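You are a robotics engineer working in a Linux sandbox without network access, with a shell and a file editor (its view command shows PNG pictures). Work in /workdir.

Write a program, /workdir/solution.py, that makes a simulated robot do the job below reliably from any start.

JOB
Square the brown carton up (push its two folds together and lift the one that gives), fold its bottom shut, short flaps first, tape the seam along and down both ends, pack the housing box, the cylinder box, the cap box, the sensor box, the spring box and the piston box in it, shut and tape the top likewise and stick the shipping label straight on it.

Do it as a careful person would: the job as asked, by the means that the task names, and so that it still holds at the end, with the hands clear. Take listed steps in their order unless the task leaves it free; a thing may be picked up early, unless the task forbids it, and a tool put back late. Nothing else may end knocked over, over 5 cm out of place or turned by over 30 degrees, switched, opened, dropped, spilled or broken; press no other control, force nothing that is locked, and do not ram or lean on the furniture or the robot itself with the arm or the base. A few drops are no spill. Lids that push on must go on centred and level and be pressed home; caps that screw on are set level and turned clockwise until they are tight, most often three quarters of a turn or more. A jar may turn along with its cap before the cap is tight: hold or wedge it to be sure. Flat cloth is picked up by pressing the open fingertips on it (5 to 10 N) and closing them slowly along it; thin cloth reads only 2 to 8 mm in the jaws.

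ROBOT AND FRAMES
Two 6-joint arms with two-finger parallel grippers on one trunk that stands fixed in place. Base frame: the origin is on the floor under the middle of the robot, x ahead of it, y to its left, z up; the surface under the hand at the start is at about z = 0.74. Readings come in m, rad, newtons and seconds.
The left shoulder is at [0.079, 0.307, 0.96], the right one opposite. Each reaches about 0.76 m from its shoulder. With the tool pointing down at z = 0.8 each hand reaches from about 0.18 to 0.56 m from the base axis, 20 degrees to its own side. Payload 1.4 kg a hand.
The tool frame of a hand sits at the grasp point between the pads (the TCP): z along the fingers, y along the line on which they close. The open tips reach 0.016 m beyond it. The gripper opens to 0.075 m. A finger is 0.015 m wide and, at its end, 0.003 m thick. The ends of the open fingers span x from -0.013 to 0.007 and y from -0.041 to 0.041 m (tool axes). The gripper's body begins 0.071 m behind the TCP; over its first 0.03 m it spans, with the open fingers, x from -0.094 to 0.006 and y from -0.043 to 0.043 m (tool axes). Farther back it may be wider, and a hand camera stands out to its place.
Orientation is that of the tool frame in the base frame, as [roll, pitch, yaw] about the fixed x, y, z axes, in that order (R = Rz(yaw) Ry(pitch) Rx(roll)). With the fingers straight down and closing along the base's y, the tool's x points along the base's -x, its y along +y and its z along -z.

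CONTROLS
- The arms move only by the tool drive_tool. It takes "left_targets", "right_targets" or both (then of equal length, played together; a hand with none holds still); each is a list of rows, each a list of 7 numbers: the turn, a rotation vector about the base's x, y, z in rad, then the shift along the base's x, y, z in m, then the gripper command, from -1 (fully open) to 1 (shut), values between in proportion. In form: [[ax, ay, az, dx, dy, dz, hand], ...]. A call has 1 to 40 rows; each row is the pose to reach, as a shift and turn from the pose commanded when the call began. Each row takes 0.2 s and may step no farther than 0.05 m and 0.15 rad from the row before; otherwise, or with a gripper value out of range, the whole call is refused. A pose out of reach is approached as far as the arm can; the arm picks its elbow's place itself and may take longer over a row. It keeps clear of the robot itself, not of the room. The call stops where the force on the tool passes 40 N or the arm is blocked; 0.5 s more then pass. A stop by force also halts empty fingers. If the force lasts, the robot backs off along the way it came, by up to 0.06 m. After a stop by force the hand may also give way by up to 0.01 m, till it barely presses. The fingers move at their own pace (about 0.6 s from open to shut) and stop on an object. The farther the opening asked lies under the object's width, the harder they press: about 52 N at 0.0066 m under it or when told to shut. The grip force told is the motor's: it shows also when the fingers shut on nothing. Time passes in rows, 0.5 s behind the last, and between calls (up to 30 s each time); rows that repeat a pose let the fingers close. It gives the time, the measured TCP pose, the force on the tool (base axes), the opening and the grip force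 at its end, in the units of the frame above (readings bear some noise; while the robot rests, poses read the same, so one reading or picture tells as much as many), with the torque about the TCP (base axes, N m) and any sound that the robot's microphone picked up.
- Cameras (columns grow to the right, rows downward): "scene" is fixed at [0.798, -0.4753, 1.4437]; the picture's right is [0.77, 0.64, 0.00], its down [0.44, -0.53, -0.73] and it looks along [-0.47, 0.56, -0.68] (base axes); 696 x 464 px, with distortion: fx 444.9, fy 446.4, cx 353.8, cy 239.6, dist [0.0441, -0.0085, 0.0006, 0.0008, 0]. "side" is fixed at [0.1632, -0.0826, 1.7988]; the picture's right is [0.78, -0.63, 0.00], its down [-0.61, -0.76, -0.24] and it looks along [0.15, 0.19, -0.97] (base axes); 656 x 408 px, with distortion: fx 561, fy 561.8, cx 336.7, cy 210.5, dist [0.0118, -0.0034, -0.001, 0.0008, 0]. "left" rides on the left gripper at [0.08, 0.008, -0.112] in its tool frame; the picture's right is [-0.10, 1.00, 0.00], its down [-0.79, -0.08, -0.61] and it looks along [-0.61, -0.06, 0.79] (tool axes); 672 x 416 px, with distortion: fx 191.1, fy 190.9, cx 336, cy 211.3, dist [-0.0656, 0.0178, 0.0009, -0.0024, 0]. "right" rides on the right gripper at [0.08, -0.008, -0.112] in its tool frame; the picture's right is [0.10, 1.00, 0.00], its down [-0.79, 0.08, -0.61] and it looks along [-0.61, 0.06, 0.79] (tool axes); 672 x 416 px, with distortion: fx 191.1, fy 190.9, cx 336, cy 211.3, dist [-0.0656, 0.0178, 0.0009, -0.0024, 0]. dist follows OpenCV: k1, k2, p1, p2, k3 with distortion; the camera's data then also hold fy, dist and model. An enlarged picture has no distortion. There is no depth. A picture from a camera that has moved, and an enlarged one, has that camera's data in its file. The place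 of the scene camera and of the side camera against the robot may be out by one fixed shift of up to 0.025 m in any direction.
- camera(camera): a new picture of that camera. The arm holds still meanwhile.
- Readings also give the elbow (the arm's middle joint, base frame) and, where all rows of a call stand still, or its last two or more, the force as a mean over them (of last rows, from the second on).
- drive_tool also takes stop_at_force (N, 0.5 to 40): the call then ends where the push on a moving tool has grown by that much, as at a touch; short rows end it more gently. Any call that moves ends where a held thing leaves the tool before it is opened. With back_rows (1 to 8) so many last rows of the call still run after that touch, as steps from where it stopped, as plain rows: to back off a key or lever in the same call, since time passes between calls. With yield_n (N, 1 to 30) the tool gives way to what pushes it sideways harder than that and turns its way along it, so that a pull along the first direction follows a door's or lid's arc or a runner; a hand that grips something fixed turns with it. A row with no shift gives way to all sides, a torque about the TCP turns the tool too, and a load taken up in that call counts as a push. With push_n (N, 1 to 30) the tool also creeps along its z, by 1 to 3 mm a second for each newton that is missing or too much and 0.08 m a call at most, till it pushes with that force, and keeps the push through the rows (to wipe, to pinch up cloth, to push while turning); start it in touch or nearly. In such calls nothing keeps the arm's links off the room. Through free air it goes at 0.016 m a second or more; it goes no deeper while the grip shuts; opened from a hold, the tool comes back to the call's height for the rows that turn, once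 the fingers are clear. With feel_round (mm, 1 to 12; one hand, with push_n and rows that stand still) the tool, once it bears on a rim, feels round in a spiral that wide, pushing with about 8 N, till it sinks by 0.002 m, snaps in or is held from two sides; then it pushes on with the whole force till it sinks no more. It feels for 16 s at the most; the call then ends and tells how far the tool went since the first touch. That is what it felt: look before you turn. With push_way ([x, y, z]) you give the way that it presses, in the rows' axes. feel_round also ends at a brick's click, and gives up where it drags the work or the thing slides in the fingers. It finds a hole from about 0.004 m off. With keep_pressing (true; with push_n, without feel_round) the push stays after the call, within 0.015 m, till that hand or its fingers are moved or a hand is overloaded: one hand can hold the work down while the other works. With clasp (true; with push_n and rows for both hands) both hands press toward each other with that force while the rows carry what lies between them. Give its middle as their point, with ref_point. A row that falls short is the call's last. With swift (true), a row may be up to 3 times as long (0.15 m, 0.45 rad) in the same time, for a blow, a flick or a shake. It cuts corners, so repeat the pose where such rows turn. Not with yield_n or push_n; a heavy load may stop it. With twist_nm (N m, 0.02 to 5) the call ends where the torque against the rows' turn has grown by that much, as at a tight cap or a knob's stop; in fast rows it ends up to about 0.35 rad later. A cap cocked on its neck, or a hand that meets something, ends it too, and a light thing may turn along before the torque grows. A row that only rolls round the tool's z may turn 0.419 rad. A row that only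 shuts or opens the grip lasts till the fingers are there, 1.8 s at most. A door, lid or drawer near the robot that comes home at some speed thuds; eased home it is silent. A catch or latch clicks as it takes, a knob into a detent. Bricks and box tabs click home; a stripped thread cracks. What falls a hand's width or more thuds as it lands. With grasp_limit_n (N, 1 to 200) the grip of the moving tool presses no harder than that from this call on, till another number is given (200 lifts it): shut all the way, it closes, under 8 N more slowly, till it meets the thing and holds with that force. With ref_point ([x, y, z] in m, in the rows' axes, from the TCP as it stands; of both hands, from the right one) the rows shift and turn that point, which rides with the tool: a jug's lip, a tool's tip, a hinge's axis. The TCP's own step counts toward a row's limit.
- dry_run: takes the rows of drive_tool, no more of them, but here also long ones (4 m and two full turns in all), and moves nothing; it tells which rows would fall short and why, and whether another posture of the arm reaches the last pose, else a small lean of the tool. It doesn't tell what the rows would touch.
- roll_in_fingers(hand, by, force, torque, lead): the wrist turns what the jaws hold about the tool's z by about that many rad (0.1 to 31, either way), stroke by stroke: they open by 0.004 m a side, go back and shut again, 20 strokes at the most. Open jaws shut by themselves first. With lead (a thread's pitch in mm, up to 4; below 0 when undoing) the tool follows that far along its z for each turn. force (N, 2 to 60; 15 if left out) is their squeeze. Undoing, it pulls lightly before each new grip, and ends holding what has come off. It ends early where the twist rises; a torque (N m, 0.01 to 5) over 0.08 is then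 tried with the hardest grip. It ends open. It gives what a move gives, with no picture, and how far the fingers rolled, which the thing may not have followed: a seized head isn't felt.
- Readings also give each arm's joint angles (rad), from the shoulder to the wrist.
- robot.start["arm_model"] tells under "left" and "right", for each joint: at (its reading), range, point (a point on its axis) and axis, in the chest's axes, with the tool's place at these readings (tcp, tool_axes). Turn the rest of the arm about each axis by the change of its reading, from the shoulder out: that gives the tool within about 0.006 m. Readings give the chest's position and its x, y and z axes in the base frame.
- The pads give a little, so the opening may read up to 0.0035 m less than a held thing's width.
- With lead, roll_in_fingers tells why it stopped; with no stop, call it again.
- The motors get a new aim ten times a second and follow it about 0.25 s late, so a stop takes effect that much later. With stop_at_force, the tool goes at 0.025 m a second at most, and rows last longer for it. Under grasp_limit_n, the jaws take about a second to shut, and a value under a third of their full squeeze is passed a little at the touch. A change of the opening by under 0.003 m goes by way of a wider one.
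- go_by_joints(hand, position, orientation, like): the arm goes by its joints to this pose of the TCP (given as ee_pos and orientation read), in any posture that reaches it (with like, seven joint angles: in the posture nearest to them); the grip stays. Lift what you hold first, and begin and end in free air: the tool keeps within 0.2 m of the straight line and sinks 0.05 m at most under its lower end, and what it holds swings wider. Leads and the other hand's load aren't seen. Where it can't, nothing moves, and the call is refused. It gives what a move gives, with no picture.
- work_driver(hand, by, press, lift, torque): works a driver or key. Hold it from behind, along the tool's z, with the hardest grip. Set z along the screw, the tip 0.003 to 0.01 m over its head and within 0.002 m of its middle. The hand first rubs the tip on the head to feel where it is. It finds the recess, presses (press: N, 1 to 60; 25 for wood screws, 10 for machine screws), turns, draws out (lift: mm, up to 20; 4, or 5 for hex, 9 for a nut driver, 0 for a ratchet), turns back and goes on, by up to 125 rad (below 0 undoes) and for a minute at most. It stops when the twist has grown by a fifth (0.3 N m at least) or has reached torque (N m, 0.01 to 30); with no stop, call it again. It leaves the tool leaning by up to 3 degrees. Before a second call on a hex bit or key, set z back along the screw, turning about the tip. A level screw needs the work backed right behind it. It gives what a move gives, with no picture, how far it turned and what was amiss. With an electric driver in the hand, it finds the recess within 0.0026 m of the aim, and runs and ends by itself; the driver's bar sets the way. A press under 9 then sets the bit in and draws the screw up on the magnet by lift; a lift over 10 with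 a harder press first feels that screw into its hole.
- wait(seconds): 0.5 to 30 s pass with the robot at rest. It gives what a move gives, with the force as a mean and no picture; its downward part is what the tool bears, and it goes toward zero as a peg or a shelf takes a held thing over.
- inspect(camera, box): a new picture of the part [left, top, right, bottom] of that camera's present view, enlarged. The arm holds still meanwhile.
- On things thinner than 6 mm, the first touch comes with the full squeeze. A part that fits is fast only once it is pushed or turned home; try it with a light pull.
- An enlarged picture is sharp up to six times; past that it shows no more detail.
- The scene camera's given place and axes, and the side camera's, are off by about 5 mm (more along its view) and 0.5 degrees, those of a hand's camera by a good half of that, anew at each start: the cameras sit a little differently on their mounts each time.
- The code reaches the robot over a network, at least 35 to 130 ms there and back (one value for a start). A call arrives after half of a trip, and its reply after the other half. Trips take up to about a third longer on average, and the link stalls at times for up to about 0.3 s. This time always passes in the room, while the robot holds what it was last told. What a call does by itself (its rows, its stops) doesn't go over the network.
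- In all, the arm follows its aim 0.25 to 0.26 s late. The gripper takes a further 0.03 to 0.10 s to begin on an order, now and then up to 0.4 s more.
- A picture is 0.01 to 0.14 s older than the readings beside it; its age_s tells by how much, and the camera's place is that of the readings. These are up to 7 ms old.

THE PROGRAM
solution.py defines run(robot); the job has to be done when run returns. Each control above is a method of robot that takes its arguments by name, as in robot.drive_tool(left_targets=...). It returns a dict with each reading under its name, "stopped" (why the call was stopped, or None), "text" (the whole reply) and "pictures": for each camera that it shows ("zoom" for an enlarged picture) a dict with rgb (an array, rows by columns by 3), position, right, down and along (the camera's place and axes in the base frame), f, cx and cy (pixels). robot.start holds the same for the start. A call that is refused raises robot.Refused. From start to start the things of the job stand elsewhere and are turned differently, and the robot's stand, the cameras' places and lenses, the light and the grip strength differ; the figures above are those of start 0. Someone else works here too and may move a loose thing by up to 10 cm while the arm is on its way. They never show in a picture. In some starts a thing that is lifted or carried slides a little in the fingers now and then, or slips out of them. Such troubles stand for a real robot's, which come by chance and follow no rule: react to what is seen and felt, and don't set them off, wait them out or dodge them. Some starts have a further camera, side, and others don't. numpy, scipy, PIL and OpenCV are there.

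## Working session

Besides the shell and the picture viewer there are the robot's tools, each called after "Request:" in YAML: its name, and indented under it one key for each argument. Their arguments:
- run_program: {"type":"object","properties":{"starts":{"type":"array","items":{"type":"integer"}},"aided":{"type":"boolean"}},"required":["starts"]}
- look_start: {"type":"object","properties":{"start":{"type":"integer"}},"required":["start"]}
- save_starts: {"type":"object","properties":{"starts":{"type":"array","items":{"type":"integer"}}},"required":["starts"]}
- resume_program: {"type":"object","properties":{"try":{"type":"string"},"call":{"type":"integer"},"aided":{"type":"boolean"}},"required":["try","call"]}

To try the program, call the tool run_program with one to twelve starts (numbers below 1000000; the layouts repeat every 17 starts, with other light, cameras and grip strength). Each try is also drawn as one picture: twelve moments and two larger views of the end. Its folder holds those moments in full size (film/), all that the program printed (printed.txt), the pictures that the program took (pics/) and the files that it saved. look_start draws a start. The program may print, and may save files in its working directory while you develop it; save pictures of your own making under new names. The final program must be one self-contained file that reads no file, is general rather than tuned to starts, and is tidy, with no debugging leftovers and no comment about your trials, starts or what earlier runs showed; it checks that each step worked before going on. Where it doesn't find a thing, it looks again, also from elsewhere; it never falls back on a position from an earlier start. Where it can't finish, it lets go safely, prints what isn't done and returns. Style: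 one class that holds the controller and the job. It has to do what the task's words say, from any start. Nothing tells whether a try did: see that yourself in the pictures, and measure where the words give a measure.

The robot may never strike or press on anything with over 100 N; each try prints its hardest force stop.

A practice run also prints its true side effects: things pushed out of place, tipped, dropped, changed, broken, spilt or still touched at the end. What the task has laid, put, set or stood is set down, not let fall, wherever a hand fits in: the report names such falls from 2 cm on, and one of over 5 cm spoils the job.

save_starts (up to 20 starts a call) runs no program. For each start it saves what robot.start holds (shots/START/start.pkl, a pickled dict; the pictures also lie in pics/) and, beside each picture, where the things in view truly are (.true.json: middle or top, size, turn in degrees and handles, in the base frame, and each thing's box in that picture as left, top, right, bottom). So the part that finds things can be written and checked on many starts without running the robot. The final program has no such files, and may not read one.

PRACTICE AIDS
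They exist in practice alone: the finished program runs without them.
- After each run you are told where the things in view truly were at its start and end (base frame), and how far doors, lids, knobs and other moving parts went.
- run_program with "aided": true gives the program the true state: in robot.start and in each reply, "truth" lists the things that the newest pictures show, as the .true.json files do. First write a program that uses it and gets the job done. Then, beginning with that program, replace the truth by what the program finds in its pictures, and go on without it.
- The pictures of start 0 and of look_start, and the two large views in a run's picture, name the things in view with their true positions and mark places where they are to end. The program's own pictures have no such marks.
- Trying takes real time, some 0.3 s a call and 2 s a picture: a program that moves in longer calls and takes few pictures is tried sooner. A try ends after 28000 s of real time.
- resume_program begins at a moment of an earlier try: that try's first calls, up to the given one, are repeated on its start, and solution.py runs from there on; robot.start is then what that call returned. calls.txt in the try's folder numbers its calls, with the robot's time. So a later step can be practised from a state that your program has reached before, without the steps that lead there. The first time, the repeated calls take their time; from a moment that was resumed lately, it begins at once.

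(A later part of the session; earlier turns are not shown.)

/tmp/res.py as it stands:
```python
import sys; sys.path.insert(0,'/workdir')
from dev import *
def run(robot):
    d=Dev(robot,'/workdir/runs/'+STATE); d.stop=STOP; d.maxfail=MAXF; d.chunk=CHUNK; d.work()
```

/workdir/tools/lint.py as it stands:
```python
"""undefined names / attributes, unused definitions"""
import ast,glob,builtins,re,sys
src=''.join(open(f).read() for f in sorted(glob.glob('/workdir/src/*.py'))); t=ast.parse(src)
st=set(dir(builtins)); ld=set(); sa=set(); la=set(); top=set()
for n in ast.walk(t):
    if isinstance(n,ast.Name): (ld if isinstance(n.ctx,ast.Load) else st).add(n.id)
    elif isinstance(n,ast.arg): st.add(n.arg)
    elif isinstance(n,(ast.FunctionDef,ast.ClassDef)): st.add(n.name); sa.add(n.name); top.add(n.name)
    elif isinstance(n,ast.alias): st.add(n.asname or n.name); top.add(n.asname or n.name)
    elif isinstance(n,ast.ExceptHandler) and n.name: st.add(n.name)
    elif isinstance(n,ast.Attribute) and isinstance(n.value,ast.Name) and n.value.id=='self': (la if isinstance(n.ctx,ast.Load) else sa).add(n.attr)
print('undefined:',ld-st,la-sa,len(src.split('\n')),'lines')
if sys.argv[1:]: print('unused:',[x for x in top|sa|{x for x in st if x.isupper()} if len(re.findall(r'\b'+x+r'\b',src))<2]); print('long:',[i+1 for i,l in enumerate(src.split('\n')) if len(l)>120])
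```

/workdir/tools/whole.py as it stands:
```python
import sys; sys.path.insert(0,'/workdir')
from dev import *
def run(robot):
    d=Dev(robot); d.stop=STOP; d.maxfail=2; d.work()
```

View /workdir/v/a.png

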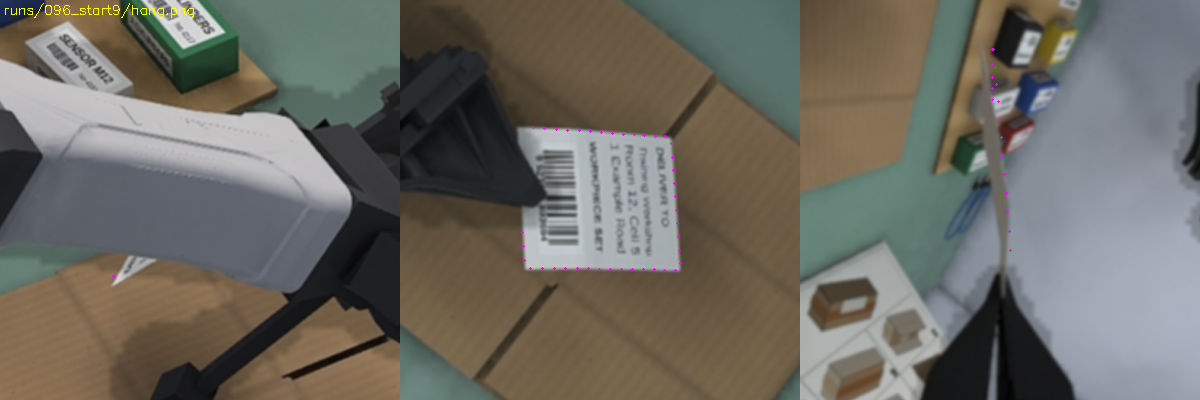

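```bash
cd /workdir && wc -l src/*.py && python3 tools/lint.py x; cat /tmp/whole.py; cat tools/res.sh
```

```text
   101 src/a_geom.py
   105 src/b_arm.py
   466 src/c_vision.py
   124 src/d_aims.py
   528 src/e_moves.py
   367 src/f_core.py
   119 src/g_survey.py
   380 src/h_carton.py
    69 src/i_job.py
  2259 total
undefined: set() {'corner', 'upper', 'lower', 'lying', 'site'} 2260 lines
unused: ['__init__']
long: []
import sys; sys.path.insert(0,'/workdir')
from dev import *
def run(robot):
    d=Dev(robot); d.stop=STOP; d.maxfail=2
    m=re.search(r'start(\d+)',os.getcwd()+' '+os.path.realpath('.'))
    if m and int(m.group(1)) in NOSIDE: d.cameras.pop('side',0); d.errors.pop('side',0); d.log('no side')
    d.work()
# res.sh RUN STATE STOP [maxfail] [chunk]
(cat /tmp/res.py; echo "STATE='$1/state_$2.pkl'; STOP='$3'; MAXF=${4:-0}; CHUNK=${5:-40}") > /workdir/solution.py; grep "=== $2 " /workdir/runs/$1/log.txt
```

```bash
cd /workdir && cat src/f_core.py src/i_job.py
```

```text
class Packer:
    """Controls the robot and does the job."""

    def __init__(self, robot):
        self.robot = robot
        self.readings = robot.start
        self.cameras = {name: picture for name, picture in robot.start["pictures"].items() if name != "zoom"}
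        self.errors = {name: np.zeros(18 if name in HANDS else 6) for name in self.cameras}
        self.casts = {}
        self.places = {}
        self.carton = self.pinch = self.gun_place = self.fetched = None
        self.lost_at = ZERO
        self.outcomes = ()
        self.done = set()
        self.room = self.table = np.full(FLOOR.shape[:2], 1, np.float32)
        self.sent = {hand: self.read_pose(hand) for hand in HANDS}
        self.aims = {hand: Aim(*self.sent[hand], WIDE) for hand in HANDS}
        self.unsure = set()
        self.drag = {hand: np.zeros(6) for hand in HANDS}

    # ------------------------------------------------------------ readings

    def call(self, control, **arguments):
        reply = getattr(self.robot, control)(**arguments)
        if "left_ee_pos" in reply:
            self.readings = reply
        return reply

    def read_pose(self, hand):
        return (vec(*self.readings[hand + "_ee_pos"]),
                Rotation.from_euler("xyz", self.readings[hand + "_orientation"]).as_matrix())

    def opening(self, hand):
        return self.readings[hand + "_opening"]

    def true_pose(self, hand, read=None, errors=None):
        """Where the tool truly is when its pose reads so."""
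        errors = self.errors[hand] if errors is None else errors
        arm = chain(hand, joints_for(hand, *(read or self.read_pose(hand)))[0] + errors[:6])
        tilt, pivot = from_rotvec(errors[15:18]), vec(0.4, 0, TABLE)
        return pivot + errors[12:15] + tilt @ (arm.tcp - pivot), tilt @ arm.rot

    def joints(self, hand, aim):
        """The joint angles, as they would read, that put the tool truly at the aim, and their room."""
        errors = self.errors[hand]
        tilt, pivot = from_rotvec(-errors[15:18]), vec(0.4, 0, TABLE)
        joints, room = joints_for(hand, pivot + tilt @ (aim.pos - errors[12:15] - pivot), tilt @ aim.rot)
        joints -= errors[:6]
        return joints, min(joint_room(joints), room + 0.1)

    def aim_at(self, hand, joints):
        return Aim(*self.true_pose(hand, chain(hand, vec(*joints))[:2]), self.aims[hand].opening,
                   load=self.aims[hand].load)

    # ------------------------------------------------------------ moving

    def command(self, hand, aim, drag):
        joints = loaded(hand, aim, self.joints(hand, aim)[0]) + drag
        return chain(hand, np.clip(joints, JOINT_RANGE[:, 0] + 0.02, JOINT_RANGE[:, 1] - 0.02))[:2]

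    def move(self, *steps):
        """Takes the hands through the steps, in as few calls as may be."""
        paths = {hand: [self.aims[hand]] for step in steps for hand in aims_of(step)}
        for index, step in enumerate(steps):
            ends = {hand: (path[-1], getattr(step, hand) or path[-1]) for hand, path in paths.items()}
            count = max(self.rows_between(hand, *ends[hand], step.pace) for hand in paths)
            for hand, (start, end) in ends.items():
                paths[hand] += [blend(start, end, row / count) for row in range(1, count + 1)] + [end] * step.hold
            if step.grips or step.short or step.exact or index == len(steps) - 1:
                for first in range(1, len(paths[hand]), 40):
                    self.drive({hand: path[first:first + 40] for hand, path in paths.items()})
                if step.exact:
                    self.settle(step)
                paths = {hand: [self.aims[hand]] for hand in paths}
                self.check(step)

    def miss(self, hand, aim):
        """From where the aim's point of the tool is to where it should be."""
        pos, rot = self.true_pose(hand)
        return aim.pos - pos + (aim.rot - rot) @ aim.at

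    def check(self, step):
        for hand, aim in aims_of(step).items():
            if step.grips and not max(step.grips - 0.006, 0.0004) < self.opening(hand) < step.grips + 0.005:
                raise RuntimeError(f"the {hand} hand does not hold what it should")
            miss = self.miss(hand, aim)
            if step.short and (miss[2] < -step.short or np.linalg.norm(miss[:2]) > 0.026):
                raise RuntimeError(f"the {hand} hand does not get down to where it should")

    def settle(self, step):
        """Nudges the hands till they are at their aims, but for the way in which they press."""
        for _ in range(3):
            nudged = {}
            for hand, aim in aims_of(step).items():
                miss = self.miss(hand, aim)
                miss -= unit(aim.force) * (miss @ unit(aim.force))
                if np.linalg.norm(miss) > 0.05:
                    raise RuntimeError(f"something holds the {hand} hand back")
                if np.linalg.norm(miss) > 0.0016:
                    nudge = np.clip(0.8 * miss, -0.012, 0.012)
                    nudged[hand] = [aim._replace(pos=self.aims[hand].pos + share * nudge) for share in (0.4, 0.8, 1)]
            if not nudged:
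                return
            self.drive(nudged)

    def rows_between(self, hand, start, end, pace):
        (pos0, rot0), (pos1, rot1) = (self.command(hand, aim, 0) for aim in (start, end))
        return int(max(np.linalg.norm(pos1 - pos0) / pace, np.linalg.norm(to_rotvec(rot1 @ rot0.T)) / 0.12)) + 1

    def rows_for(self, hand, path):
        """The rows that take a hand along a path, leading each joint by what its friction holds it back."""
        (sent_pos, sent_rot), before, rows = self.sent[hand], self.joints(hand, self.aims[hand])[0], [np.zeros(7)]
        for aim in path:
            joints, last = self.joints(hand, aim)[0], from_rotvec(rows[-1][:3])
            self.drag[hand], before = np.clip(self.drag[hand] + 2 * (joints - before), -JOINT_DRAG, JOINT_DRAG), joints
            pos, rot = self.command(hand, aim, self.drag[hand])
            turned = from_rotvec(at_most(to_rotvec(rot @ sent_rot.T @ last.T), 0.145)) @ last
            moved = rows[-1][3:6] + at_most(pos - sent_pos - rows[-1][3:6], 0.049)
            rows.append(np.r_[to_rotvec(turned), moved, 1 - 2 * aim.opening / WIDE])
        return np.array(rows)

    def drive(self, paths):
        """Sends the hands along paths of equal length, going on past rows that fall only a little short."""
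        rows = {hand: self.rows_for(hand, path) for hand, path in paths.items()}
        reply = self.call("drive_tool", **{hand + "_targets": rows[hand][1:].tolist() for hand in paths},
                          grasp_limit_n=min(aim.load.squeeze for path in paths.values() for aim in path))
        if reply["stopped"]:
            for hand in HANDS:
                self.sent[hand] = self.read_pose(hand)
                self.aims[hand] = Aim(*self.true_pose(hand), self.aims[hand].opening, load=self.aims[hand].load)
            self.unsure = set(HANDS)
            raise RuntimeError(reply["stopped"])
        shorts = {hand: (int(row), float(metres), float(radians)) for hand, row, metres, radians in re.findall(
            r"(left|right) hand out of reach.*?row (\d+).*?short by (\S+) m and (\S+) rad", reply["text"])}
        done = min([row for row, _, _ in shorts.values()] + [len(path) for path in paths.values()])
        for hand, path in paths.items():
            (before, row), (_, metres, radians) = rows[hand][done - 1:done + 1], shorts.get(hand, ZERO)
            self.sent[hand] = (self.sent[hand][0] + row[3:6] + at_most((before - row)[3:6], metres),
                               from_rotvec(row[:3] + at_most((before - row)[:3], radians)) @ self.sent[hand][1])
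            self.aims[hand] = path[done - 1]
        self.unsure |= set(shorts)
        for hand, (_, metres, radians) in shorts.items():
            if metres > 0.03 or radians > 0.14:
                self.aims[hand] = self.aim_at(hand, joints_for(hand, *self.sent[hand])[0])
                raise RuntimeError(f"the {hand} hand cannot reach where it should")
        if any(path[done:] for path in paths.values()):
            self.drive({hand: path[done:] for hand, path in paths.items()})

    def body(self, hand, aim):
        joints, room = self.joints(hand, aim)
        told = loaded(hand, aim, joints)
        balls, arm = hand_balls(round(aim.opening, 3)), chain(hand, told)
        links = link_balls(arm)
        return Body(np.vstack([placed(np.vstack([balls, aim.load.balls]), aim.pos, aim.rot), links[-2:]]),
                    np.vstack([placed(balls, arm.tcp, arm.rot), links[-2:]]), links[:-2],
                    min(room - 0.1, joint_room(told), 2 * (JOINT_GIVE - np.abs(told - joints).max()),
                        6 * (TOOL_GIVE - np.linalg.norm(arm.tcp - aim.pos))))

    def clearance(self, own, other, solids):
        """The room to spare between one arm's body and the other's, the stand, walls and solids."""
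        real = np.vstack([own.hand, own.links])
        least = min(gap(np.vstack([own.told, own.links[-3:]]), STAND) - 0.028, gap(own.hand, STAND) - 0.012,
                    gap(real, solids), (on_floor(self.room, real) - 1.55 * real[:, 3]).min())
        if other is not None:
            least = min(least, apart(real, np.vstack([other.hand, other.links])) - 0.01,
                        apart(own.told, other.told) - 0.013, apart(own.told[:-2], other.links) - 0.05,
                        apart(own.links, np.vstack([other.told[:-2], other.links])) - 0.05)
        return least

    def obstacles(self, without=()):
        """The parts of all things that stand on the table."""
        parts = [TABLE_TOP] + (self.carton.parts() if self.carton and "carton" not in without else [])
        for name, place in self.places.items():
            if name not in without and name != "carton":
                parts += THINGS[name].model(*place)
        return parts

    def travel(self, hand, goal):
        """Takes a hand through free air to an aim, round whatever is in the way."""
        solids, other = planes(self.obstacles()), self.body(OTHER[hand], self.aims[OTHER[hand]])
        first, last = (np.clip(self.joints(hand, aim)[0], *JOINT_RANGE.T) for aim in (self.aims[hand], goal))

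        def on_the_way(joints):
            return self.aim_at(hand, joints)._replace(opening=goal.opening)

        def spare(joints):
            off_axis = np.linalg.norm((chain(hand, joints).points[-1] - SHOULDER[hand])[:2])
            return min(self.clearance(self.body(hand, on_the_way(joints)), other, solids), off_axis - 0.11)

        def between(stops):
            return np.vstack([np.linspace(a, b, int(np.abs((b - a) * JOINT_LEVER).sum() / 0.04) + 2)[1:]
                              for a, b in zip(stops, stops[1:])])

        ends = [(joints, min(spare(joints), 0.02) - 0.003) for joints in (first, last)]
        chance = np.random.default_rng(0)
        detours = [[np.clip(first + share * (last - first) + chance.normal(0, size, 6) / np.sqrt(JOINT_LEVER),
                            JOINT_RANGE[:, 0] + 0.05, JOINT_RANGE[:, 1] - 0.05) for share in shares]
                   for size in np.linspace(0.05, 0.4, 250) for shares in ((0.5,), (0.1, 0.9))]
        best = (-np.inf, None)
        for stops in [[]] + detours:
            path, worst = between([first, *stops, last]), 0
            for joints in chance.permutation(path):
                wanted = min(0.02, *(end + 0.1 * np.abs((joints - at) * JOINT_LEVER).sum() for at, end in ends))
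                worst = min(worst, spare(joints) - wanted)
                if worst < best[0]:
                    break
            else:
                best = (worst, path)
            if best[0] >= 0:
                break
        if best[0] < -0.022:
            raise RuntimeError(f"there is no free way for the {hand} hand")
        self.move(*(Step(**{hand: aim}, pace=0.04) for aim in [*map(on_the_way, best[1][:-1]), goal]))

    def park(self, *hands):
        for hand in hands:
            if np.abs(self.joints(hand, self.aims[hand])[0] - PARKED).max() > 0.02:
                self.travel(hand, self.aim_at(hand, PARKED))
            if hand in self.unsure:
                self.unsure.remove(hand)
                self.call("go_by_joints", hand=hand, position=self.sent[hand][0].tolist(),
                          orientation=Rotation.from_matrix(self.sent[hand][1]).as_euler("xyz").tolist(),
                          like=list(self.readings[hand + "_joint angles"]))

    # ------------------------------------------------------------ planning

    def busy(self, hand):
        """Whether a hand presses on something or carries it."""
        return bool(self.aims[hand].force.any() or self.aims[hand].load.name)

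    def margins(self, steps, solids):
        """For each aim of the steps, the room to spare in the joints and round the arm, in metres."""
        margins, bodies = [], {hand: self.body(hand, self.aims[hand]) for hand in HANDS if self.busy(hand)}
        for step in steps:
            bodies.update({hand: self.body(hand, aim) for hand, aim in aims_of(step).items()})
            for hand in aims_of(step):
                margins += [0.1 * bodies[hand].room, self.clearance(bodies[hand], bodies.get(OTHER[hand]), solids)]
        return margins

    def footing(self, rim, solids, site):
        """The room to spare round a carton's rim at a site, and between its foot and the table's edge."""
        balls = placed(rim, vec(*site[:2], 0), turn(Z, site[2]))
        return [gap(balls, solids), on_floor(self.room, balls).min() - 0.02,
                on_floor(self.table, 0.75 * balls[:, :2] + 0.25 * site[:2]).min()]

    def plan(self, recipes, site, without=("carton",), roaming=None, reserved=()):
        """Chooses the recipes' arguments, and a site for a `roaming` carton, so that most room is left."""
        solids = planes(self.obstacles(without))
        footing = partial(self.footing, roaming and rim_balls(roaming), planes([*self.obstacles(without), *reserved]))
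        sites = [(0.15, site[0], 0.65), (-0.4, site[1], 0.4), (-160, site[2], 30)] if roaming else []
        low, best, high = np.reshape(sum((list(recipe.choices) for recipe in recipes), sites), (-1, 3)).T
        liked = 1 + np.clip((best - low) / (high - low), 0.02, 0.98)

        @lru_cache(None)
        def judge(index, place, choice):
            steps = recipes[index].steps(*choice)
            return steps, self.margins(at_site(place, steps), solids)

        def outcome(shares):
            values = iter(low + (shares - 1) * (high - low))
            place = vec(*islice(values, 3)) if roaming else site
            judged = [judge(index, tuple(place), tuple(islice(values, len(recipe.choices))))
                      for index, recipe in enumerate(recipes)]
            margins = sum((margins for _, margins in judged), [])
            if roaming:
                margins += footing(place) * 4 + [footing(on_way)[0] + EASE
                                                 for on_way in np.linspace(roaming.site, place, 6)[1:-1]]
            lack = np.maximum(1 - np.array(margins) / EASE, 0)
            return Plan(min(margins), place, [steps for steps, _ in judged],
                        np.r_[lack * (1 + np.minimum(lack, 3)), 0.7 * (shares - liked)])

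        def cost(shares):
            return np.linalg.norm(outcome(shares).costs)

        if len(liked) == 0 or cost(liked) == 0:
            return outcome(liked)
        chance, starts = np.random.default_rng(0), [liked]
        spread = np.where(np.arange(len(liked)) < len(sites), 1, 6)
        for _ in range(6000 if roaming else 12):
            shares = np.clip(liked + chance.normal(0.1, 0.15, len(liked)), 1.02, 1.98)
            shares[:len(sites)] = chance.uniform(1, 2, len(sites))
            if len(starts) < 120 and (not roaming or min(footing(low + (shares - 1) * (high - low))) > 0):
                starts.append(shares)
        starts.sort(key=cost)
        found = starts[0]
        for index in range(7 if roaming else 2):
            nearby = np.clip(found + chance.normal(0, 0.02, (30, len(liked))) * spread, 1.02, 1.98)
            start = starts[index] if index < min(len(starts), 4) else min(nearby, key=cost)
            found = min(found, optimize.least_squares(lambda x: outcome(x).costs, start, bounds=(1, 2), diff_step=0.002,
                                                      x_scale=0.03 * spread, ftol=0.003, max_nfev=18).x, key=cost)
            if cost(found) < 1 + 0.25 * index:
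                break
        return outcome(found)

    # ------------------------------------------------------------ looking

    def camera_pose(self, view, errors):
        pos, rot = view["given"]
        if view["camera"] not in HANDS:
            return pos + errors[:3], from_rotvec(errors[3:]) @ rot
        (read_pos, read_rot), (true_pos, true_rot) = view["read"], self.true_pose(view["camera"], view["read"], errors)
        return (true_pos + true_rot @ (read_rot.T @ (pos - read_pos) + errors[6:9]),
                true_rot @ from_rotvec(errors[9:12]) @ read_rot.T @ rot)

    def optics(self, camera, picture):
        view = {"camera": camera, "read": camera in HANDS and self.read_pose(camera), "maps": {},
                "given": (vec(*picture["position"]), frame(vec(*picture["along"]), x=vec(*picture["right"]))),
                "focal": vec(picture["f"], picture.get("fy", picture["f"])),
                "middle": vec(picture["cx"], picture["cy"]), "dist": vec(*picture.get("dist", np.zeros(5)))}
        view["pose"] = self.camera_pose(view, self.errors[camera])
        return view

    def develop(self, camera, picture):
        """A picture with its optics, its colours freed of the cast, and a mask of the robot's arms."""
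        view = self.optics(camera, picture)
        view["rgb"] = cv2.GaussianBlur(np.asarray(picture["rgb"], np.float32), (0, 0), 0.7)
        logs = np.log(view["rgb"] + 4)
        tone = np.dstack([logs[..., 0] - logs[..., 1], logs[..., 2] - logs[..., 1], logs.mean(2)])
        if camera not in self.casts:
            self.casts[camera] = colour_cast(view, tone)
        view["tone"] = tone - self.casts[camera]
        height, width = tone.shape[:2]
        grid = np.stack(np.meshgrid(np.arange(2, width, 4), np.arange(2, height, 4)), -1)
        ways, hidden = rays(view, grid), False
        for hand in HANDS:
            balls = np.vstack(self.body(hand, Aim(*self.true_pose(hand), self.opening(hand)))[::2])
            offsets, radii = balls[:, :3] - view["pose"][0], balls[:, 3] + (0.003 if hand == camera else 0.01)
            tangents = (offsets ** 2).sum(1) - radii ** 2
            hidden |= (ways @ offsets[tangents > 0.003].T > np.sqrt(tangents[tangents > 0.003])).any(1)
        if view["pose"][0][0] < 0.2:
            hidden |= first_hits(view["pose"][0], ways, [BEAM])[1] == 0
        view["free"] = cv2.resize(1 - hidden.reshape(grid.shape[:2]).astype(np.float32), (width, height))
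        return view

    def look(self, camera):
        return self.develop(camera, self.call("camera", camera=camera)["pictures"][camera])

    def watch(self, point, radius):
        """Enlarged views of a place from the fixed cameras."""
        views = []
        for camera in sorted(set(self.cameras) - set(HANDS)):
            optics = self.optics(camera, self.cameras[camera])
            half = radius * optics["focal"] / np.linalg.norm(point - optics["pose"][0])
            size = np.shape(self.cameras[camera]["rgb"])[1::-1]
            box = np.clip(project(optics, point) + [-half, half], 0, size).astype(int)
            if (box[1] - box[0] > 0.8 * half).all():
                reply = self.call("inspect", camera=camera, box=box.ravel().tolist())
                views.append(self.develop(camera, reply["pictures"]["zoom"]))
        return views

    def find(self, name, views, region, least=0.45):
        """Seeks a thing within a region of FLOOR: its place, or None, and how well the views bear it out."""
        thing, others = THINGS[name], self.obstacles([name, "board"])
        best, merit = None, 0
        for middle in patches(mosaic(views, thing.colour, thing.height) * region, thing.width, region, thing.patches):
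            near = best_views(views, vec(*middle, TABLE + thing.height), 0.02 + 0.7 * thing.width, 5)
            for view in near[:3]:
                rough = search([view], thing.model, middle, 0.015 + thing.width / 3, thing.yaws, others[1:],
                               0.004 + thing.width / 30)
                for _, *guess in rough[rough[:, 0] > max(merit, 0.15)][:2]:
                    place, _, share = fit([view], lambda x: thing.model(*x), guess, PLACE_DOUBT,
                                          (0.012, 0.007, 0.004), others[1:])
                    if share > least and gap(np.array([[*place[:2], TABLE + 0.02, 0.015]]), planes(others)) > 0:
                        support = share * np.mean([search([each], thing.model, place[:2], 0.008, place[2:], others[1:],
                                                          0.004)[0, 0] for each in near])
                        best, merit = (place, support) if support > merit else (best, merit)
        return best, merit
    # ------------------------------------------------------------ the job

    def undone(self):
        """The stages that are still to do, by how the carton was last seen: words and action."""
        done, carton = self.done, self.carton or Carton(ZERO)
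        turned, long_flaps_bent = carton.lower > 0, max(carton.upper[1::2]) > 12
        return [(words, action) for words, action, finished in (
            ("find the things", self.survey, "survey" in done),
            ("square the carton up", self.square_up, carton.corner > 70 or not carton.lying),
            ("stand it on end", self.stand_up, turned or not carton.lying),
            ("fold the short bottom flaps", self.tuck_bottom, turned or long_flaps_bent or min(carton.upper[::2]) > 80),
            ("shut and tape the bottom", partial(self.seal, "bottom"), "bottom" in done),
            ("lay the carton down", self.lay_down, turned),
            ("turn it upright", self.turn_upright, turned and not carton.lying),
            *((f"pack the {name} box", partial(self.pack, name), name in done) for name in BOXES),
            ("fold the short top flaps", self.tuck_top, turned and (long_flaps_bent or min(carton.upper[::2]) > 50)),
            ("shut and tape the top", partial(self.seal, "top"), "top" in done),
            ("lay the label on", self.lay_label, "laid" in done),
            ("press the label down", self.press_label, "pressed" in done)) if not finished]

    def let_go(self):
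        """Takes the force off both hands and draws them back; they keep only what they carry."""
        eased, back = {}, {}
        for hand, aim in self.aims.items():
            here = Aim(*self.true_pose(hand), aim.opening, load=aim.load)
            if aim.load.name and (self.opening(hand) > 0.012 or aim.load.name == "label"):
                eased[hand], back[hand] = here, shifted(here, np.clip(1.0 - here.pos[2], 0.02, 0.12) * Z)
            else:
                self.lost_at = here.pos if aim.load.name else self.lost_at
                opening = min(self.opening(hand) + 0.008, WIDE) if aim.opening == 0 else aim.opening
                eased[hand] = here._replace(opening=opening, load=NO_LOAD)
                back[hand] = shifted(eased[hand], 0.015 * Z - 0.05 * here.rot[:, 2])
            if min(self.margins([Step(**{hand: back[hand]})], STAND)) < -0.012:
                back[hand] = eased[hand]
        self.move(Step(**eased, pace=0.01, hold=3), Step(**back, pace=0.01))

    def recover(self):
        """After trouble: frees the hands, puts the gun back and looks at the carton anew."""
        self.let_go()
        if self.aims["right"].load.name == "gun":
            self.put_gun_back()
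        self.park(*HANDS)
        if "survey" in self.done:
            self.see()

    def attempt(self, action):
        """Tells whether an action went through without trouble."""
        try:
            action()
        except (RuntimeError, self.robot.Refused) as trouble:
            print("Trouble:", trouble)
            return False
        return True

    def work(self):
        tries, sound = Counter(), True
        while sound and (stages := self.undone()) and tries[stages[0][0]] < TRIES:
            words, action = stages[0]
            tries[words] += 1
            sound = any(self.attempt(each) for each in (action, self.recover, self.recover, self.recover))
        if not sound:
            self.attempt(self.let_go)
        self.attempt(partial(self.park, *HANDS))
        if self.undone():
            print("Not done:", ", ".join(words for words, _ in self.undone()))


def run(robot):
    Packer(robot).work()
```

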